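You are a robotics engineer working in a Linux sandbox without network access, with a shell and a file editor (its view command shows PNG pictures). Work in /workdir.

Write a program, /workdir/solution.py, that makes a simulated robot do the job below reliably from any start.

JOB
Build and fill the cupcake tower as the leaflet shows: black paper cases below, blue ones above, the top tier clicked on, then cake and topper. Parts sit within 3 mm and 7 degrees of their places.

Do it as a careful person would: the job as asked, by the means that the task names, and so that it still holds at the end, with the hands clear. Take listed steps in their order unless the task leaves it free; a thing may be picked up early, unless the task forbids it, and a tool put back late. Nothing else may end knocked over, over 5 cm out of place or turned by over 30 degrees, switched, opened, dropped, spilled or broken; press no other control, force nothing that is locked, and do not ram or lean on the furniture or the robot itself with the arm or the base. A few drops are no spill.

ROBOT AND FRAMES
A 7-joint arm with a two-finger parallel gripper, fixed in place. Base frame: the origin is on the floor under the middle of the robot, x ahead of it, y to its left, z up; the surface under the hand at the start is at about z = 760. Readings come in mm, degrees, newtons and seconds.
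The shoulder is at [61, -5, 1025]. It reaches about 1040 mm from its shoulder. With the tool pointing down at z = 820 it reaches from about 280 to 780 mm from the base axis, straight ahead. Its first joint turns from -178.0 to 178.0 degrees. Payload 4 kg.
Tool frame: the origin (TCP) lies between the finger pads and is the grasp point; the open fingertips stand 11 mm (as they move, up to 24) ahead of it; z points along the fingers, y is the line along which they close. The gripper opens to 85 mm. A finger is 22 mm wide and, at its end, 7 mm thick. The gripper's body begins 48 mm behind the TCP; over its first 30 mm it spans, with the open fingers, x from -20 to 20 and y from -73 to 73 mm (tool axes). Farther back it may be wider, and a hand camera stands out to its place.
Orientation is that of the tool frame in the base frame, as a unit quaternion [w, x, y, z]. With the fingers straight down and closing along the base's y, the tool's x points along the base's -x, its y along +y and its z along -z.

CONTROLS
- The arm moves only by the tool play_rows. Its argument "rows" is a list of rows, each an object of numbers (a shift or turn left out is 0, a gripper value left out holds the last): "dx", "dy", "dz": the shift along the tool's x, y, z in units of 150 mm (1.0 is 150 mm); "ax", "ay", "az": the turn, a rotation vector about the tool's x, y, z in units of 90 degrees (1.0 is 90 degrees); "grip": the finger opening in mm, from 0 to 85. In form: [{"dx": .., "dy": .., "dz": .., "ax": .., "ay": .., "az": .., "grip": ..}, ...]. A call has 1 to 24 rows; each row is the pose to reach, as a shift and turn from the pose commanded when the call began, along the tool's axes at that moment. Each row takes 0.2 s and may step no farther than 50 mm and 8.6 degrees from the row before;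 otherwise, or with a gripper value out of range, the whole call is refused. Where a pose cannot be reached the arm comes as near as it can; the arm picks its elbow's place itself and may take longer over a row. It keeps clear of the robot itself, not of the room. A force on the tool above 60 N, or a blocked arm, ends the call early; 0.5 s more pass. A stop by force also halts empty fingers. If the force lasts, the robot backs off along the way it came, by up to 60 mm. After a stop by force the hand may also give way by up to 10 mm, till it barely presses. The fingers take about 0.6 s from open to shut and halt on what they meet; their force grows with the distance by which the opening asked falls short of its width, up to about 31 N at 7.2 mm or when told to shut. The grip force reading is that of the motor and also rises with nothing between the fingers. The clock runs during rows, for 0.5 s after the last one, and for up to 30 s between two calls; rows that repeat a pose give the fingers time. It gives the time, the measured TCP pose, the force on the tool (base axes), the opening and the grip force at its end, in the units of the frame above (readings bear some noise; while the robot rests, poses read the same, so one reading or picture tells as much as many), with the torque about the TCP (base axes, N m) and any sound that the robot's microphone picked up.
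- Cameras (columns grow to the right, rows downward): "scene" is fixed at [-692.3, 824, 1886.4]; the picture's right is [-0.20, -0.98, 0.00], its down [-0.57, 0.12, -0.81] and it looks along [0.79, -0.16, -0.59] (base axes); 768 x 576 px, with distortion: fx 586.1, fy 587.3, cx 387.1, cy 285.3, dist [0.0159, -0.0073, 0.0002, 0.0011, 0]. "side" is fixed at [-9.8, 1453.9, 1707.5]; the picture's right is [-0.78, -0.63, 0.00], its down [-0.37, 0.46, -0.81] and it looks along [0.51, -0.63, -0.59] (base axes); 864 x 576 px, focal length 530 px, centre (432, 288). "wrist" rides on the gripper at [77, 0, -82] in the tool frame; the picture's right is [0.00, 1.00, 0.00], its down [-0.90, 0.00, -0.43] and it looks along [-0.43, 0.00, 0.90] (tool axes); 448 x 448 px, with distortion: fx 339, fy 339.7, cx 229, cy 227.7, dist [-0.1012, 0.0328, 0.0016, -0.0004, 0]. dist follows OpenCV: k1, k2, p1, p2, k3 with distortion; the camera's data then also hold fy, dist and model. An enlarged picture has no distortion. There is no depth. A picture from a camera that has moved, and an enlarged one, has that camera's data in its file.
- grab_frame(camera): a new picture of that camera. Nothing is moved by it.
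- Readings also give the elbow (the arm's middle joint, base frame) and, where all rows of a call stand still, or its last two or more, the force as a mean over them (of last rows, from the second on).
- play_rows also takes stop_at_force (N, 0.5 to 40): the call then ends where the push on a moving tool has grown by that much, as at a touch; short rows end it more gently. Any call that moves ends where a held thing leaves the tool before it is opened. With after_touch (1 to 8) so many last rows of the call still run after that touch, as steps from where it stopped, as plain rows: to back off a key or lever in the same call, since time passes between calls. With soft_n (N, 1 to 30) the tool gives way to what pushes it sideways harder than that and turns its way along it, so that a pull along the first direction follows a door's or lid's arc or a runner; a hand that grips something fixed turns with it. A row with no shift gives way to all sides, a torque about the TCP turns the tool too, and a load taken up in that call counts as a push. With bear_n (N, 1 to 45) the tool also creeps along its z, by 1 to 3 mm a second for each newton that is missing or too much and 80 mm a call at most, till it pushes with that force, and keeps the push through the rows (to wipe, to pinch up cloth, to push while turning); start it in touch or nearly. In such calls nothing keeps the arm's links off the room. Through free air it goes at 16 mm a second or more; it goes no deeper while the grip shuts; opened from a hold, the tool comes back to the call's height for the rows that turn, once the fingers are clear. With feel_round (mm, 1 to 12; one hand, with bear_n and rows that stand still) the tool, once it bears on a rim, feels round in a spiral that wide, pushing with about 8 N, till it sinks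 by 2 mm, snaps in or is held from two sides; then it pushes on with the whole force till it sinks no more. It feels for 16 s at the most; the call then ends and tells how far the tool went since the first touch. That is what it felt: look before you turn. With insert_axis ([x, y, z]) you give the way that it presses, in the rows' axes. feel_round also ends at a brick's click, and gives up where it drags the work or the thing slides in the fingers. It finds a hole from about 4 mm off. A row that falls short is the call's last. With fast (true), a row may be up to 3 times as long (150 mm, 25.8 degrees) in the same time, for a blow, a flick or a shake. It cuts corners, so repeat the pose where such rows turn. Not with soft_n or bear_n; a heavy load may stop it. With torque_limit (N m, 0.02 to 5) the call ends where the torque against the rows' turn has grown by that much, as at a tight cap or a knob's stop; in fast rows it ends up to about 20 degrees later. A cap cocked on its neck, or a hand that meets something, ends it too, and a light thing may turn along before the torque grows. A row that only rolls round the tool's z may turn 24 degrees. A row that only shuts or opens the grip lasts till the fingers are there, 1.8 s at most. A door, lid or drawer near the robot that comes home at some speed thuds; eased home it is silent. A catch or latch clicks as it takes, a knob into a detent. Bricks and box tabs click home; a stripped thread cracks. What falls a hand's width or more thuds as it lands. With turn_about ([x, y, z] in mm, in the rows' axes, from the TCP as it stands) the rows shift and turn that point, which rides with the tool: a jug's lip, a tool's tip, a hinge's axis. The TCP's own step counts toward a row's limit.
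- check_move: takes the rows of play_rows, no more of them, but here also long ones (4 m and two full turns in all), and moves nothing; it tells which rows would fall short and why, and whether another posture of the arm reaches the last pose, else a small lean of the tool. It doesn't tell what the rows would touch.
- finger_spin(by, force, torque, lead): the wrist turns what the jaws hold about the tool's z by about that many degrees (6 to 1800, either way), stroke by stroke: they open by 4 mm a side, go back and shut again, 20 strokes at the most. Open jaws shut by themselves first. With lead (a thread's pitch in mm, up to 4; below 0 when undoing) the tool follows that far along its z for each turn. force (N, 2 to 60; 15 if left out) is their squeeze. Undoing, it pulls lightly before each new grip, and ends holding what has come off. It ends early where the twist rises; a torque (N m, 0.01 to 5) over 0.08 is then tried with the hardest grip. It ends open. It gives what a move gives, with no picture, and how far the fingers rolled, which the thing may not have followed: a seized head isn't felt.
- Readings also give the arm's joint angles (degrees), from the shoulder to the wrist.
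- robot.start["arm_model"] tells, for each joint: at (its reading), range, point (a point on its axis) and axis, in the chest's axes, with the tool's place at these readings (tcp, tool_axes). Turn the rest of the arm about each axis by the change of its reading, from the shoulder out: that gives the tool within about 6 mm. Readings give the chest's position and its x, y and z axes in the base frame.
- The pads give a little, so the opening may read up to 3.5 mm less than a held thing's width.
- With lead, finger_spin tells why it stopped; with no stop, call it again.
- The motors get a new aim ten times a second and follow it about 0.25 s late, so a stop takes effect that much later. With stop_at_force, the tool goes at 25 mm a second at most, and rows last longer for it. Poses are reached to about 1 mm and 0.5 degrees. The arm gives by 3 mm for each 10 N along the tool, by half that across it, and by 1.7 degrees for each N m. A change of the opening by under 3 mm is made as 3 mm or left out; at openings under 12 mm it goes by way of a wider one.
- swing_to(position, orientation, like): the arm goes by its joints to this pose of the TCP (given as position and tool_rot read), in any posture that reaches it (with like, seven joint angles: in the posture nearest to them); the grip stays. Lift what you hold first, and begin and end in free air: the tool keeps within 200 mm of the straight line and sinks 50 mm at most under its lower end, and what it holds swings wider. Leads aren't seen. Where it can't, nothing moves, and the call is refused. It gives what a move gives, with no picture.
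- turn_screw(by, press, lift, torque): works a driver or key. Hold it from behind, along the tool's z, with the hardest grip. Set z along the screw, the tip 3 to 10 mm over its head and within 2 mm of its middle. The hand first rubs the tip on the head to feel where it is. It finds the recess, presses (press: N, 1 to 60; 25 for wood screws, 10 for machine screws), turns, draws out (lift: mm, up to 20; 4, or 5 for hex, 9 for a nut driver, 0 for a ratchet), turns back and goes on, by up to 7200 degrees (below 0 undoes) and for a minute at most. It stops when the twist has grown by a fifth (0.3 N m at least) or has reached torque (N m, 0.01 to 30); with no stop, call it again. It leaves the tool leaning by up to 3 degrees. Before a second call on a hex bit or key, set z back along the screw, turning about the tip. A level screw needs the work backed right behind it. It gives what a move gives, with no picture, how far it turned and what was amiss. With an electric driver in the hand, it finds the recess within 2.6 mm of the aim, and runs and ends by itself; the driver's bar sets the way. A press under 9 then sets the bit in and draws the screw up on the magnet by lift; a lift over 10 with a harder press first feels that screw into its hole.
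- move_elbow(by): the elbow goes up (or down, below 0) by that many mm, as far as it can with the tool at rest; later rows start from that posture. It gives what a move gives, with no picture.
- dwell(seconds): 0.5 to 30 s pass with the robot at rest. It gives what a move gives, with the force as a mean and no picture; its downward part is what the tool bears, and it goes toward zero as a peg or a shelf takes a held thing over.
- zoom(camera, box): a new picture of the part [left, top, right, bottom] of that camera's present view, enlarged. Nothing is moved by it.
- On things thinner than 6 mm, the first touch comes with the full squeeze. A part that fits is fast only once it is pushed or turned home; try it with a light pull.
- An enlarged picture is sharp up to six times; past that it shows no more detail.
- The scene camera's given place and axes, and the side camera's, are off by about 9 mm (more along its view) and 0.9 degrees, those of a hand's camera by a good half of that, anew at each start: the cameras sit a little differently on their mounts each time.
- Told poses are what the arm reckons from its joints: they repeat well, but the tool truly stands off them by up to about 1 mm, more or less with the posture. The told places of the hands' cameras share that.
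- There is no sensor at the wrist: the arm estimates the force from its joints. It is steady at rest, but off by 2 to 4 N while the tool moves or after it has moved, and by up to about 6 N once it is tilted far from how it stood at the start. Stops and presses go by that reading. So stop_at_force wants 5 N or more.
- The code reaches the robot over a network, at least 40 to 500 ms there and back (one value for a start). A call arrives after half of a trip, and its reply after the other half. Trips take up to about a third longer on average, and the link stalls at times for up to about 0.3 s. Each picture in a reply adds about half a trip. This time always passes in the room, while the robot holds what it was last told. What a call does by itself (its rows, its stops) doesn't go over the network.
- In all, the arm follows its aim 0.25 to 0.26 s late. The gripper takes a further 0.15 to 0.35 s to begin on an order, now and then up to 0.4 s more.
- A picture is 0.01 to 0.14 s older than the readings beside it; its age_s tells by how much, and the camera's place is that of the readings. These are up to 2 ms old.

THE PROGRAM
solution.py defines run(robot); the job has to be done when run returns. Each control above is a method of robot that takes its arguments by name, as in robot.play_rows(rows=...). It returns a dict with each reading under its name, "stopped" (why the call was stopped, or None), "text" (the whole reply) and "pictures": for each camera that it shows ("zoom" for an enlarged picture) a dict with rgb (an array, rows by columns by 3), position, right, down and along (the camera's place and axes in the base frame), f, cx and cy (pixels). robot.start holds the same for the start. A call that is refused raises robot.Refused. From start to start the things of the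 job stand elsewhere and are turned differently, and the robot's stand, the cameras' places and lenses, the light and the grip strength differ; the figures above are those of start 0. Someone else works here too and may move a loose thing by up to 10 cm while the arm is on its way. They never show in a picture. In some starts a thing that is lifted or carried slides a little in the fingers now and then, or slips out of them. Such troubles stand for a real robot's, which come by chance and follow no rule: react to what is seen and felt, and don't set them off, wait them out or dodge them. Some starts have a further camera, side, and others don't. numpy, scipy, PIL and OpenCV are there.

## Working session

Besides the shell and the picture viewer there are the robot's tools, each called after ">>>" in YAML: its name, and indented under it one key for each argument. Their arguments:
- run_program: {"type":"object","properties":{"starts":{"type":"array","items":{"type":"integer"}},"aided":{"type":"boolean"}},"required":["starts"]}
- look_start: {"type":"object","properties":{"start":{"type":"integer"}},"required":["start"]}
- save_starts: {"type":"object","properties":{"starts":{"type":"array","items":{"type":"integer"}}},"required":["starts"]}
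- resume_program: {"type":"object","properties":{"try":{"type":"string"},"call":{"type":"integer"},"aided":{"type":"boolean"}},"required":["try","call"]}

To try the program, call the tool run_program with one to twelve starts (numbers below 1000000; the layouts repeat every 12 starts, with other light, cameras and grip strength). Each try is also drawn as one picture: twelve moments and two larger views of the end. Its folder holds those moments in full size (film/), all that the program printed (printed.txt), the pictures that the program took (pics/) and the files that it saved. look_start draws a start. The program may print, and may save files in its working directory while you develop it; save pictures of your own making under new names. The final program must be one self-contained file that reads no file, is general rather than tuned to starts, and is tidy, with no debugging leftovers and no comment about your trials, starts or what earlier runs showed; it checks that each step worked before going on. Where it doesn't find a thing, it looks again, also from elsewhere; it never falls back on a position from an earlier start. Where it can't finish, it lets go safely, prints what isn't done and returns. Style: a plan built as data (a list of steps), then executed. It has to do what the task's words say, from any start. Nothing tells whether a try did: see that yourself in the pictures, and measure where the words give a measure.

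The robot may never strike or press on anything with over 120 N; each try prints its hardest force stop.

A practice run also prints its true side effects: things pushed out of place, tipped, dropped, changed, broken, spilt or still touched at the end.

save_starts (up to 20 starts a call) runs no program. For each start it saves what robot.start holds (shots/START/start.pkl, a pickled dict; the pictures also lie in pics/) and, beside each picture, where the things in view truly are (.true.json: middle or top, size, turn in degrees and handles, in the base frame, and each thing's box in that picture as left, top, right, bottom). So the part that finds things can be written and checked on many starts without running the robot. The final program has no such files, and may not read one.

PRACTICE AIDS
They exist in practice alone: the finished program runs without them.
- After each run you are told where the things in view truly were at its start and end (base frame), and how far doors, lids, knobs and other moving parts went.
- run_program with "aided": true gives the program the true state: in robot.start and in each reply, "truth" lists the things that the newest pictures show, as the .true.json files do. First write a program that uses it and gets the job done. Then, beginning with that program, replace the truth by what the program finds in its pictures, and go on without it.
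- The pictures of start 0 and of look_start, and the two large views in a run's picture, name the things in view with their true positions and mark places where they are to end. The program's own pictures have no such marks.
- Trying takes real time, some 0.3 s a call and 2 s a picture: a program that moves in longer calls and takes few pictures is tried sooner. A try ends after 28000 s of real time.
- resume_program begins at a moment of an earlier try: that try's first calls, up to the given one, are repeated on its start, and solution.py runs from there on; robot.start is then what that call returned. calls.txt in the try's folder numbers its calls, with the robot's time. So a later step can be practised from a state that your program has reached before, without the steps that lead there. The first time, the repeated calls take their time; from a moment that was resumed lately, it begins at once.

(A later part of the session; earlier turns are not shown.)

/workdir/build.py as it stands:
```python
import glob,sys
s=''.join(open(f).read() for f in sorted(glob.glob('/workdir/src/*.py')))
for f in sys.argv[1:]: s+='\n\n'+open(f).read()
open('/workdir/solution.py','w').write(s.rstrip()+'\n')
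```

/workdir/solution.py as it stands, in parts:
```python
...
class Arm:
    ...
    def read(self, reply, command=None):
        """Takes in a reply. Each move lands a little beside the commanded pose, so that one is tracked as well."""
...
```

```bash
cd /workdir && cat src/g_arm.py src/h_eyes.py
```

```text
# ---------------------------------------------------------------- the hand, and room for it

DOWN = pose(turn=Y * 180)
LENS = np.array([[0, -.903, -.43, 77], [1, 0, 0, 0], [0, -.43, .903, -82], [0, 0, 0, 1]])
WIDE = 85.0


def tip_reach(opening):
    """How far the fingertips stand ahead of the TCP."""
    return np.sqrt(57.15 ** 2 - (opening / 2 - 5.6) ** 2) - 33.0


def finger_corners(opening):
    """Corner points of the two fingers in the tool frame."""
    tip = tip_reach(opening)
    return [np.array([(x * half, side * (opening / 2 + y), tip + z) for x in (-1, 1)
                      for half, y, z in ((12, -1, 1), (12, 8.5, 1), (13, 17, -38), (13, -1, -42))]) for side in (-1, 1)]


def hand_balls(opening):
    """Balls (x, y, z, radius) that fill the fingers, the gripper, its camera and the wrist."""
    tip, half = tip_reach(opening), opening / 2
    finger = [(x, half + 4, tip - back, 4.3) for x in (-7.5, 0, 7.5) for back in (3.5, 11)]
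    finger += [(x, half + 6, tip - back, 6.5) for x in (-5.5, 5.5) for back in (20, 31)]
    finger += [(0, half + 12, tip - 48, 16), (0, half + 13, tip - 68, 19), (0, half + 8, -80, 20), (0, 18, -72, 22),
               (62, 28, -140, 26)]
    body = [(0, 0, -108, 42), (86, 0, -98, 23), (60, 0, -118, 18), (-44, 0, -108, 29)]
    body += [(0, 0, -z, 48) for z in (150, 195, 240, 280, 315)]
    return np.array(body + [(x, side * y, z, r) for x, y, z, r in finger for side in (-1, 1)])


BOARD = 9.0                                         # thickness of the boards
LEAFLET_WIDTH, LEAFLET_HEIGHT, LEAFLET_LEAN = 420.0, 297.0, 28.0
BACKDROP = [(300, -40, 100), (0, 120, 260), (0, 300, 700)]      # decorations: from this far aside and back, this high
CRUISE = 90.0                                       # no loose part stands this high
MARGIN = 14.0                                       # the room that the hand leaves on its way
GRID = 5.0
STRIP = np.stack(np.meshgrid(np.arange(-680, 680, GRID), np.arange(-380, 0, GRID), 0, indexing="ij"), -1)[:, :, 0]


@dataclass
class Room:
    """What is known to stand about. The table's frame lies at the leaflet's foot: x to the right, y away."""
    level: float = 760.0
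    table: np.ndarray = None
    cloth: np.ndarray = None        # over the strip before the leaflet: how far the bare cloth reaches all round
    things: list = field(default_factory=list)

    def clearance(self, poses, balls, ignore=()):
        """The least distance between the balls and anything else, for each pose of the tool."""
        poses = np.asarray(poses)
        p = np.einsum("nij,bj->nbi", poses[:, :3, :3], balls[:, :3]) + poses[:, None, :3, 3]
        gap = p[..., 2] - self.level
        if self.table is not None:
            x, y, z = np.moveaxis(apply(inv(self.table), p), -1, 0)
            lean = np.radians(LEAFLET_LEAN)
            gap = np.minimum(gap, outside(z * np.sin(lean) - y * np.cos(lean), np.abs(x) - LEAFLET_WIDTH / 2,
                                          z - LEAFLET_HEIGHT * np.cos(lean)))
            for aside, back, height in BACKDROP:
                gap = np.minimum(gap, outside(aside - np.abs(x), back - y, z - height))
            if self.cloth is not None:
                cells = (np.stack([x, y]) - STRIP[0, 0, :2, None, None]) / GRID
                gap = np.minimum(gap, outside(map_coordinates(self.cloth, cells, order=1), z - BOARD))
        for thing in self.things:
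            if thing not in ignore:
                gap = np.minimum(gap, thing.distance(p))
        return (gap - balls[:, 3]).min(axis=1)


def lean_and_yaw(T):
    """Splits a tool orientation into a yaw of the upright tool, and a lean about a level axis."""
    upright = aligned(T, -Z)
    return turn_of(T @ inv(upright)), bearing(-upright[:3, 0])


def tool(at, yaw, lean=(0, 0, 0)):
    """The tool pointing down with its camera looking toward the yaw, then leant."""
    return placed(pose(turn=lean) @ spin(yaw) @ DOWN, at)


def between(A, B, whole_turns=0, step=20.0):
    """Poses from A (left out) to B; turning and shifting go together."""
    (lean_a, yaw_a), (lean_b, yaw_b) = lean_and_yaw(A), lean_and_yaw(B)
    turn, shift = wrap(yaw_b - yaw_a) + 360 * whole_turns, B[:3, 3] - A[:3, 3]
    count = int(np.ceil(max(norm(shift) / step, (1.2 * abs(turn) + norm(lean_b - lean_a)) / 7.5, 1e-6)))
    return [tool(A[:3, 3] + shift * s, yaw_a + turn * s, lean_a + (lean_b - lean_a) * s)
            for s in np.arange(1, count + 1) / count]


class Trouble(Exception):
    """A step has gone wrong; the scene has to be looked at again."""


class Slip(Trouble):
    """The held part has lost touch with the fingers, if only for a moment."""


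class Arm:
    """Moves the tool, and knows what it can reach."""

    def __init__(self, robot, room):
        self.robot, self.room, self.load = robot, room, None
        model = robot.start["arm_model"]
        joints = np.array(model["point"])
        self.shoulder = np.array(robot.start["chest position"]) + [*joints[0, :2], joints[1, 2]]
        self.upper, self.fore = norm(joints[3] - joints[1]), norm(joints[5] - joints[3])
        self.hand = norm(np.array(model["tcp"]) - joints[5])
        self.read(robot.start)

    def read(self, reply, command=None):
        """Takes in a reply. Each move lands a little beside the commanded pose, so that one is tracked as well."""
        w, x, y, z = reply["tool_rot"]
        self.reply, self.opening = reply, min(reply["opening"], WIDE)
        self.pose = self.command = pose(reply["position"], Rotation.from_quat([x, y, z, w]).as_rotvec(degrees=True))
        if command is not None:
            miss = inv(command) @ self.pose
            if norm(miss[:3, 3]) < 1.7 and norm(turn_of(miss)) < .8:
                self.command = command @ pose(.3 * miss[:3, 3], .3 * turn_of(miss))

    def posture(self, poses):
        """With the elbow up: the wrist's distance from the shoulder, and the last three joints' angles."""
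        poses = np.asarray(poses)
        wrist = poses[:, :3, 3] - self.hand * poses[:, :3, 2] - self.shoulder
        span = norm(wrist)
        corner = np.arccos(np.clip((self.fore ** 2 + span ** 2 - self.upper ** 2) / (2 * self.fore * span), -1, 1))
        forearm = Rotation.from_euler("ZY", np.c_[np.arctan2(wrist[:, 1], wrist[:, 0]), np.arccos(wrist[:, 2] / span) + corner])
        R = forearm.inv().as_matrix() @ poses[:, :3, :3]
        return (span, -np.degrees(np.arctan2(R[:, 1, 2], R[:, 0, 2])), np.degrees(np.arccos(np.clip(R[:, 2, 2], -1, 1))),
                -np.degrees(np.arctan2(-R[:, 2, 1], R[:, 2, 0])))

    def ease(self, poses, angles=None):
        """How far each pose is from the arm's limits (mm or degrees); below 0 it is out of reach."""
        span, twist, bend, roll = angles or self.posture(poses)
        return np.min([self.upper + self.fore - 3 - span, (span - 275) / 3, 150 - np.abs(twist), bend - 18, 114 - bend,
                       162 - np.abs(roll)], axis=0)

    def can_follow(self, poses):
        span, twist, bend, roll = self.posture([self.pose, *poses])
        roll = np.unwrap(roll, period=360)
        roll -= 360 * np.round((roll[0] - self.reply["joint angles"][6]) / 360)
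        ease = self.ease(None, (span, np.unwrap(twist, period=360), bend, roll))
        return ease.min() >= min(ease[0] - 3, -1.5)

    def carried(self):
        """The held part, if any, where it is now."""
        return [Thing(self.load.kind, self.pose @ self.load.pose)] if self.load else []

    def balls(self, opening=None):
        balls = hand_balls(self.opening if opening is None else opening)
        return balls if self.load is None else np.vstack([balls, np.pad(self.load.hull(), ((0, 0), (0, 1)))])

    def within_reach(self, T, most_bend=110.0):
        """T, drawn in toward the shoulder as far as the arm's length and the wrist's bend demand."""
        inward = unit((self.shoulder - apply(T, -Z * self.hand)) * [1, 1, 0])
        poses = [placed(T, T[:3, 3] + inward * distance) for distance in range(0, 500, 5)]
        span, _, bend, _ = self.posture(poses)
        return poses[np.argmax((span < self.upper + self.fore - 10) & (bend < most_bend))]

    def route(self, goal, room_at_ends=MARGIN):
        """The lowest clear way to the goal that passes over all loose things, as legs of poses; None if there is none."""
        start, balls = self.command, self.balls()
        near_start, near_goal = np.minimum(self.room.clearance([start, goal], balls) - 1, room_at_ends)
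        safe = [T[2, 3] + max(self.room.level + CRUISE - np.min(apply(T, balls[:, :3])[:, 2] - balls[:, 3]), 0)
                for T in (start, goal)]
        direct = norm(start[:2, 3] - goal[:2, 3]) < 30 or safe == [start[2, 3], goal[2, 3]]
        ways = [([start, goal], [max(min(near_start, near_goal), 1)])] * int(direct)
        for height in max(safe) + np.arange(0, 330, 25):
            over = [self.within_reach(raised(T, height - T[2, 3])) for T in (start, goal)]
            for upright in ([], [self.within_reach(aligned(T, -Z)) for T in over]):
                ways.append(([start, over[0], *upright, over[1], goal], [near_start, *[MARGIN] * (1 + len(upright)), near_goal]))
        for (stops, margins), turns in itertools.product(ways, (0, 1, -1)):
            legs = [[A, *between(A, B, turns * (i == len(margins) // 2), 20 if self.load else 32)]
                    for i, (A, B) in enumerate(zip(stops, stops[1:]))]
            if self.can_follow(sum(legs, [])) and all(self.room.clearance(leg, balls).min() >= margin
                                                      for leg, margin in zip(legs, margins)):
                return [leg[1:] for leg in legs if len(leg) > 2 or np.abs(leg[0] - leg[1]).max() > .01]
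        return self.route(goal, 3) if room_at_ends > 3 else None

    def play(self, poses, grip=None, **options):
        """Plays the poses; gives why that was stopped, or None."""
        for part in (poses[i:i + 22] for i in range(0, len(poses), 22)):
            steps = inv(self.command) @ np.array(part)
            rows = [dict(zip(("dx", "dy", "dz", "ax", "ay", "az"), np.r_[step[:3, 3] / 150, turn_of(step) / 90].tolist()),
                         **({} if grip is None else {"grip": float(grip)})) for step in steps]
            reply = self.robot.play_rows(rows=rows, **options)
            free = not reply["stopped"] and "bear_n" not in options
            self.read(reply, part[-1] if free else None)
            if reply["stopped"] or free and norm(self.pose[:3, 3] - part[-1][:3, 3]) > 12:
                return reply["stopped"] or "it fell short"
        return None

    def slide(self, goal, step=12.0, **options):
        """A straight move."""
        return self.play(between(self.command, goal, step=step), **options)

    def feel(self, goal, force):
        """A straight move that ends at a touch. The force reading wavers, so it takes two stops in one place."""
        for _ in range(4):
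            start = self.pose
            if not self.slide(goal, stop_at_force=force) or norm(self.pose[:3, 3] - goal[:3, 3]) < 2.5:
                return True
            if norm(self.pose[:3, 3] - start[:3, 3]) < 1.5:
                break
        return False

    def travel(self, goal):
        legs = self.route(goal)
        if legs is None:
            raise Trouble("there is no clear way for the arm")
        for leg in legs:
            if abs(self.reply["joint angles"][2]) > 35 and len(leg) > 5:
                self.read(self.robot.move_elbow(by=200))
            stopped = self.play(leg)
            if stopped:
                raise (Slip if "left the tool" in stopped else Trouble)("the arm was stopped on its way: " + stopped)

    def grip(self, opening):
        if self.load or abs(opening - self.opening) > 2:
            self.play([self.command] * 4, min(opening, WIDE))


# ---------------------------------------------------------------- looking

class Eyes:
    """Takes pictures, and keeps the room's things where the pictures show them."""

    def __init__(self, robot, arm, room):
        self.robot, self.arm, self.room = robot, arm, room
        self.mount, self.white = np.eye(4), None
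        self.wrist = robot.start["pictures"]["wrist"]
        self.outlooks = itertools.cycle([(50, 33), (105, 20), (25, 36), (75, 38), (125, 25)])

    def picture(self, camera, box):
        return self.robot.zoom(camera=camera, box=[int(edge) for edge in box])["pictures"]["zoom"]

    def view(self, thing=None, margin=12.0):
        """What the hand's camera sees, enlarged round the thing."""
        size = np.array(self.wrist["rgb"].shape[1::-1])
        box, blur = (0, 0, *size), 4.0
        if thing is not None:
            p = apply(inv(self.arm.pose @ LENS @ self.mount), thing.middle)
            half = int(np.clip(self.wrist["f"] * (thing.kind.size + margin) / p[2], 40, size.min() / 2))
            centre = np.clip([self.wrist["cx"], self.wrist["cy"]] + self.wrist["f"] * p[:2] / p[2], half, size - half)
            box, blur = (*(centre - half), *(centre + half)), 2.3 * size[0] / (thing.kind.size + margin)
        fingers = [apply(self.arm.pose, corners) for corners in finger_corners(self.arm.opening)]
        return View(self.picture("wrist", box), self.mount, fingers, self.white, blur)

    def aim(self, target, turn, slant, distance):
        """Brings the camera to look at the target, so far off the vertical, and turned from looking away from the robot."""
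        yaw = bearing(target - self.arm.shoulder) + turn
        upright = tool((0, 0, 0), yaw, heading(yaw - 90) * (slant - angle_between(LENS[:3, 2], Z)))
        camera = upright @ LENS
        for farther in (0, 60, -60, 120, -120):
            goal = self.arm.within_reach(placed(upright, target - (distance + farther) * camera[:3, 2] - camera[:3, 3]), 180)
            if self.room.clearance([goal], self.arm.balls(WIDE))[0] > 20 and self.arm.route(goal) is not None:
                self.arm.travel(goal)
                if self.arm.opening < 50:
                    self.arm.grip(WIDE)
                return True
        return False

    def views_from(self, stations, thing=None):
        return [self.view(thing) for station in stations if self.aim(*station)]

    def places_to_try(self):
        """Where the fixed cameras show something like the bottom tier; then all round."""
        level = Z * self.room.level
        places = around(level + self.arm.shoulder * [1, 1, 0], 900, 10)
        places = places[(norm(places - level) > 250) & (places[:, 0] > -200)]
        for camera, picture in self.robot.start["pictures"].items():
            if camera != "wrist":
                views = [View(self.picture(camera, (0, 0, *picture["rgb"].shape[1::-1])))]
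                yield from (T[:3, 3] for T in guesses(views, BOTTOM, places, True, 2))
        yield from (level + 600 * heading(angle) for angle in (45, 15, -15, -45, 75, -75))

    def find_table(self):
        """Finds the bottom tier and the leaflet; the tier also tells how the camera sits on the hand."""
        for place in self.places_to_try():
            for _ in range(2):
                first = self.views_from([(place + Z * 28, -70, 25, 420)])
                for T in guesses(first, BOTTOM, around(place, 220, 8), True, 1):
                    self.white, place = first[0].white, T[:3, 3]
                    if refine(first, BOTTOM, T, [], (15, 15, 15, 1, 1, 8), (14, 8, 4, 2))[1] > .4:
                        tier = self.calibrate(T)
                        if tier is not None:
                            return tier
        raise Trouble("the bottom tier is not to be seen")

    def calibrate(self, T):
        target = T[:3, 3] + Z * 28
        views = self.views_from([(target, *station) for station in (
            (-90, 40, 340), (-90, 25, 210), (-140, 5, 330), (180, 0, 330), (160, 25, 210), (140, 15, 330), (90, 35, 340), (60, 25, 210))])
        T, met, mount = fit(views, BOTTOM, T, T, [15, 15, 10, 0, 0, 8], (18, 10, 5, 2.5, 1.2), mount=self.mount)
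        table, clear = leaflet_foot(views, T[:3, 3])
        if len(views) < 4 or met < .6 or clear < .4:
            return None
        self.mount, self.room.level, self.room.table = mount, T[2, 3], table
        T = T @ spin(60 * peg_scores(views, T @ pose(Z * 36), (0, 60, 120)).argmax())
        return Thing(BOTTOM, T @ spin(180 * (T[:3, 1] @ table[:3, 1] < 0)), seated=True)

    def survey(self, kinds):
        """Looks over the table for loose parts of these kinds, from more sides while some are missing."""
        room, views = self.room, []
        loose, seated = ([thing for thing in room.things if thing.seated == state] for state in (False, True))
        places = np.vstack([apply(room.table, STRIP.reshape(-1, 3) + Z * z) for z in (0, BOARD)])
        targets = [apply(room.table, [x, -170, 20]) for x in (-440, -160, 160, 440)]
        for turn, slant in itertools.islice(self.outlooks, 2):
            views += self.views_from([(target, turn, slant, 400) for target in targets] +
                                     [(target, -turn, slant, 400) for target in targets[::-1]])
            found = find(views, Counter(kinds), places, seated, loose)
            if len(found) == len(kinds):
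                break
        self.map_cloth(views, seated + found)
        for tier in (thing for thing in seated if thing.kind in (BOTTOM, MIDDLE) and len(found) < len(kinds)):
            radius, _, top = tier.kind.solids[0]
            for view in views:
                view.likeness[view.covered(tier.hull()), BACKGROUND] = 255
            missing = Counter(kinds) - Counter(thing.kind for thing in found)
            found += find(views, missing, around(apply(tier.pose, Z * (top - 2)), radius, GRID), seated + found)
        room.things = seated + found

    def map_cloth(self, views, things):
        points, views = apply(self.room.table, STRIP + Z * BOARD / 2), [copy.copy(view) for view in views]
        for view in views:
            view.open = view.open * ~np.any([view.covered(thing.hull(3)) for thing in things], axis=0)
        unseen = ~np.any([view.shows(view.project(points)) for view in views], axis=0)
        nearest = tuple(distance_transform_edt(unseen, return_distances=False, return_indices=True))
        self.room.cloth = GRID * (distance_transform_edt(np.pad(share(views, points, CLOTH)[nearest] > .5, 1))[1:-1, 1:-1] - .5)

    def measure(self, thing, views, slack, reaches=(6, 3, 1.5, 1)):
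        """Fits a thing anew; tells whether it was there (None if it is hidden). Of a seated one only the edges count."""
        others = [other for other in self.room.things + self.arm.carried() if other is not thing]
        T, met = refine(views, thing.kind, thing.pose, others, slack, reaches)
        seen = met > .55 and (thing.seated or rate(views, thing.kind, T, np.zeros((1, 3)), False, 41)[0] > .45)
        DEBUG('measure', thing.kind.name, T, thing.pose, met, rate(views, thing.kind, T, np.zeros((1, 3)), False, 41)[0])
        if seen:
            thing.pose = T
        return None if np.isnan(met) else bool(seen)

    def inspect(self, thing, views=()):
        """Measures a thing from two sides, taking the views that are lacking; tells whether it was there."""
        others = [other for other in self.room.things if other is not thing]

        def worth(turn):
            toward = heading(bearing(thing.middle - self.arm.shoulder) + turn)
            sight = thing.middle + np.arange(30, 200, 10)[:, None] * unit(Z - toward)
            across = [abs(np.cross(toward, heading(bearing(thing.middle - view.eye)))[2]) for view in views]
            return min([20] + [other.distance(sight).min() for other in others]) + 12 * sum(across)

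        views, turns = list(views), [-45, 45, -70, 70, -95, 95, -125, 125]
        while turns and len(views) < 2:
            turn = max(turns, key=worth)
            turns.remove(turn)
            views += self.views_from([(thing.middle, turn, 45 if abs(turn) < 100 else 30, 240 + thing.kind.size)], thing)
        return (self.measure(thing, views, (3, 3, 3, 4, 4, 4), (5, 2.5, 1.2, 1)) or
                self.measure(thing, views, (6, 6, 8, 8, 8, 10), (13, 8, 4, 2, 1)))

    def slide_of(self, views, held):
        """How far the held part has slid down, going by its colours; and how well they then fit."""
        slides = np.arange(-4, 16, .5)
        scores = rate(views, held.kind, held.pose, -slides[:, None] * Z, False, 121)
        P('slide', slides[scores.argmax()], scores.max().round(2))
        return slides[scores.argmax()], scores.max()

    def measure_slide(self):
        """Follows the held part if it has slid down in the fingers; tells whether it is there."""
        held = self.arm.carried()[0]
        slide, score = self.slide_of([self.view(held, 18)], held)
        if score > .5 and abs(slide) > 1:
            self.arm.load.pose = inv(self.arm.pose) @ raised(held.pose, -slide)
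        return score > .5

    def measure_load(self, hold):
        """Sees how the held part, which may be squashed, slid or swung, sits in the fingers; gives the view if it is there."""
        arm = self.arm
        held = arm.carried()[0]
        views = [self.view(held, 18)]
        pads = placed(arm.pose, apply(held.pose, Z * hold.height))
        squash = min((arm.opening + 1) / hold.width, 1) if held.kind.soft else 1
        squashing = arm.pose @ np.diag([1, squash, 1, 1]) @ inv(arm.pose)
        others = [other for other in self.room.things if norm(other.middle - held.middle) < 220]
        rolling = np.array([0, 0, 0, 8, 0, 8]) * (len(hold.rolls) > 1)
        near, far = (rolling + [.8, .4, 2.5, .7, 2.5, 1.5], (4, 2, 1, 1)), (rolling + [4, .5, 8, 1, 10, 4], (13, 8, 4, 2, 1))

        def attempt(start, slack, reaches):
            T, met, _ = fit(views, held.kind, squashing @ start, pads, slack, reaches, others)
            DEBUG('load', held.kind.name, inv(arm.pose) @ mended(inv(squashing) @ T), arm.load.pose, met, 0)
            return met, mended(inv(squashing) @ T)

        def mishaps():
            """Where else it may be, and how good a fit makes it needless to try there."""
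            yield raised(held.pose, -self.slide_of(views, held)[0]), near, .8
            yield held.pose, far, .8
            for swing in (20, -20, 40, -40, 60, -60):
                yield nudged(held.pose, pads, [0, 0, 0, 0, swing, 0]), far, .6

        met, T = attempt(held.pose, *near)
        for start, scope, enough in mishaps() if met < .8 else ():
            if met < enough:
                moved = attempt(start, *scope)
                met, T = moved if moved[0] > max(met + .12, .55) else (met, T)
        if met < .45:
            return None
        arm.load.pose = inv(arm.pose) @ T
        return views
```

```bash
cd /workdir && cp -r src src_bak4 && python3 build.py dev.py exp7.py && python3 -c "import ast;ast.parse(open('solution.py').read())" && tail -15 solution.py | cut -c1-150
```

```text
SKIP=(); RESUME=None; LAST=99
def run(robot):
    robot=Spy(robot)
    if RESUME:
        import base64,zlib
        first,S=pickle.loads(zlib.decompress(base64.b64decode(RESUME))); b=restore(robot,S); dump(b)
    else: first,b=0,Builder(robot,make_plan())
    try:
        for i,step in enumerate(b.plan):
            if i<first or i in SKIP or i>LAST: continue
            snap(b,i); P('=== step',i,step.kind.name,'call',robot.n); f=b.carry_out(step)
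            if i==0: dump(b)
            if f: b.hand.let_go(); P('FAILED',f); print('FAILED',i,f); break
        else: print('DONE')
    finally: robot.save()
```

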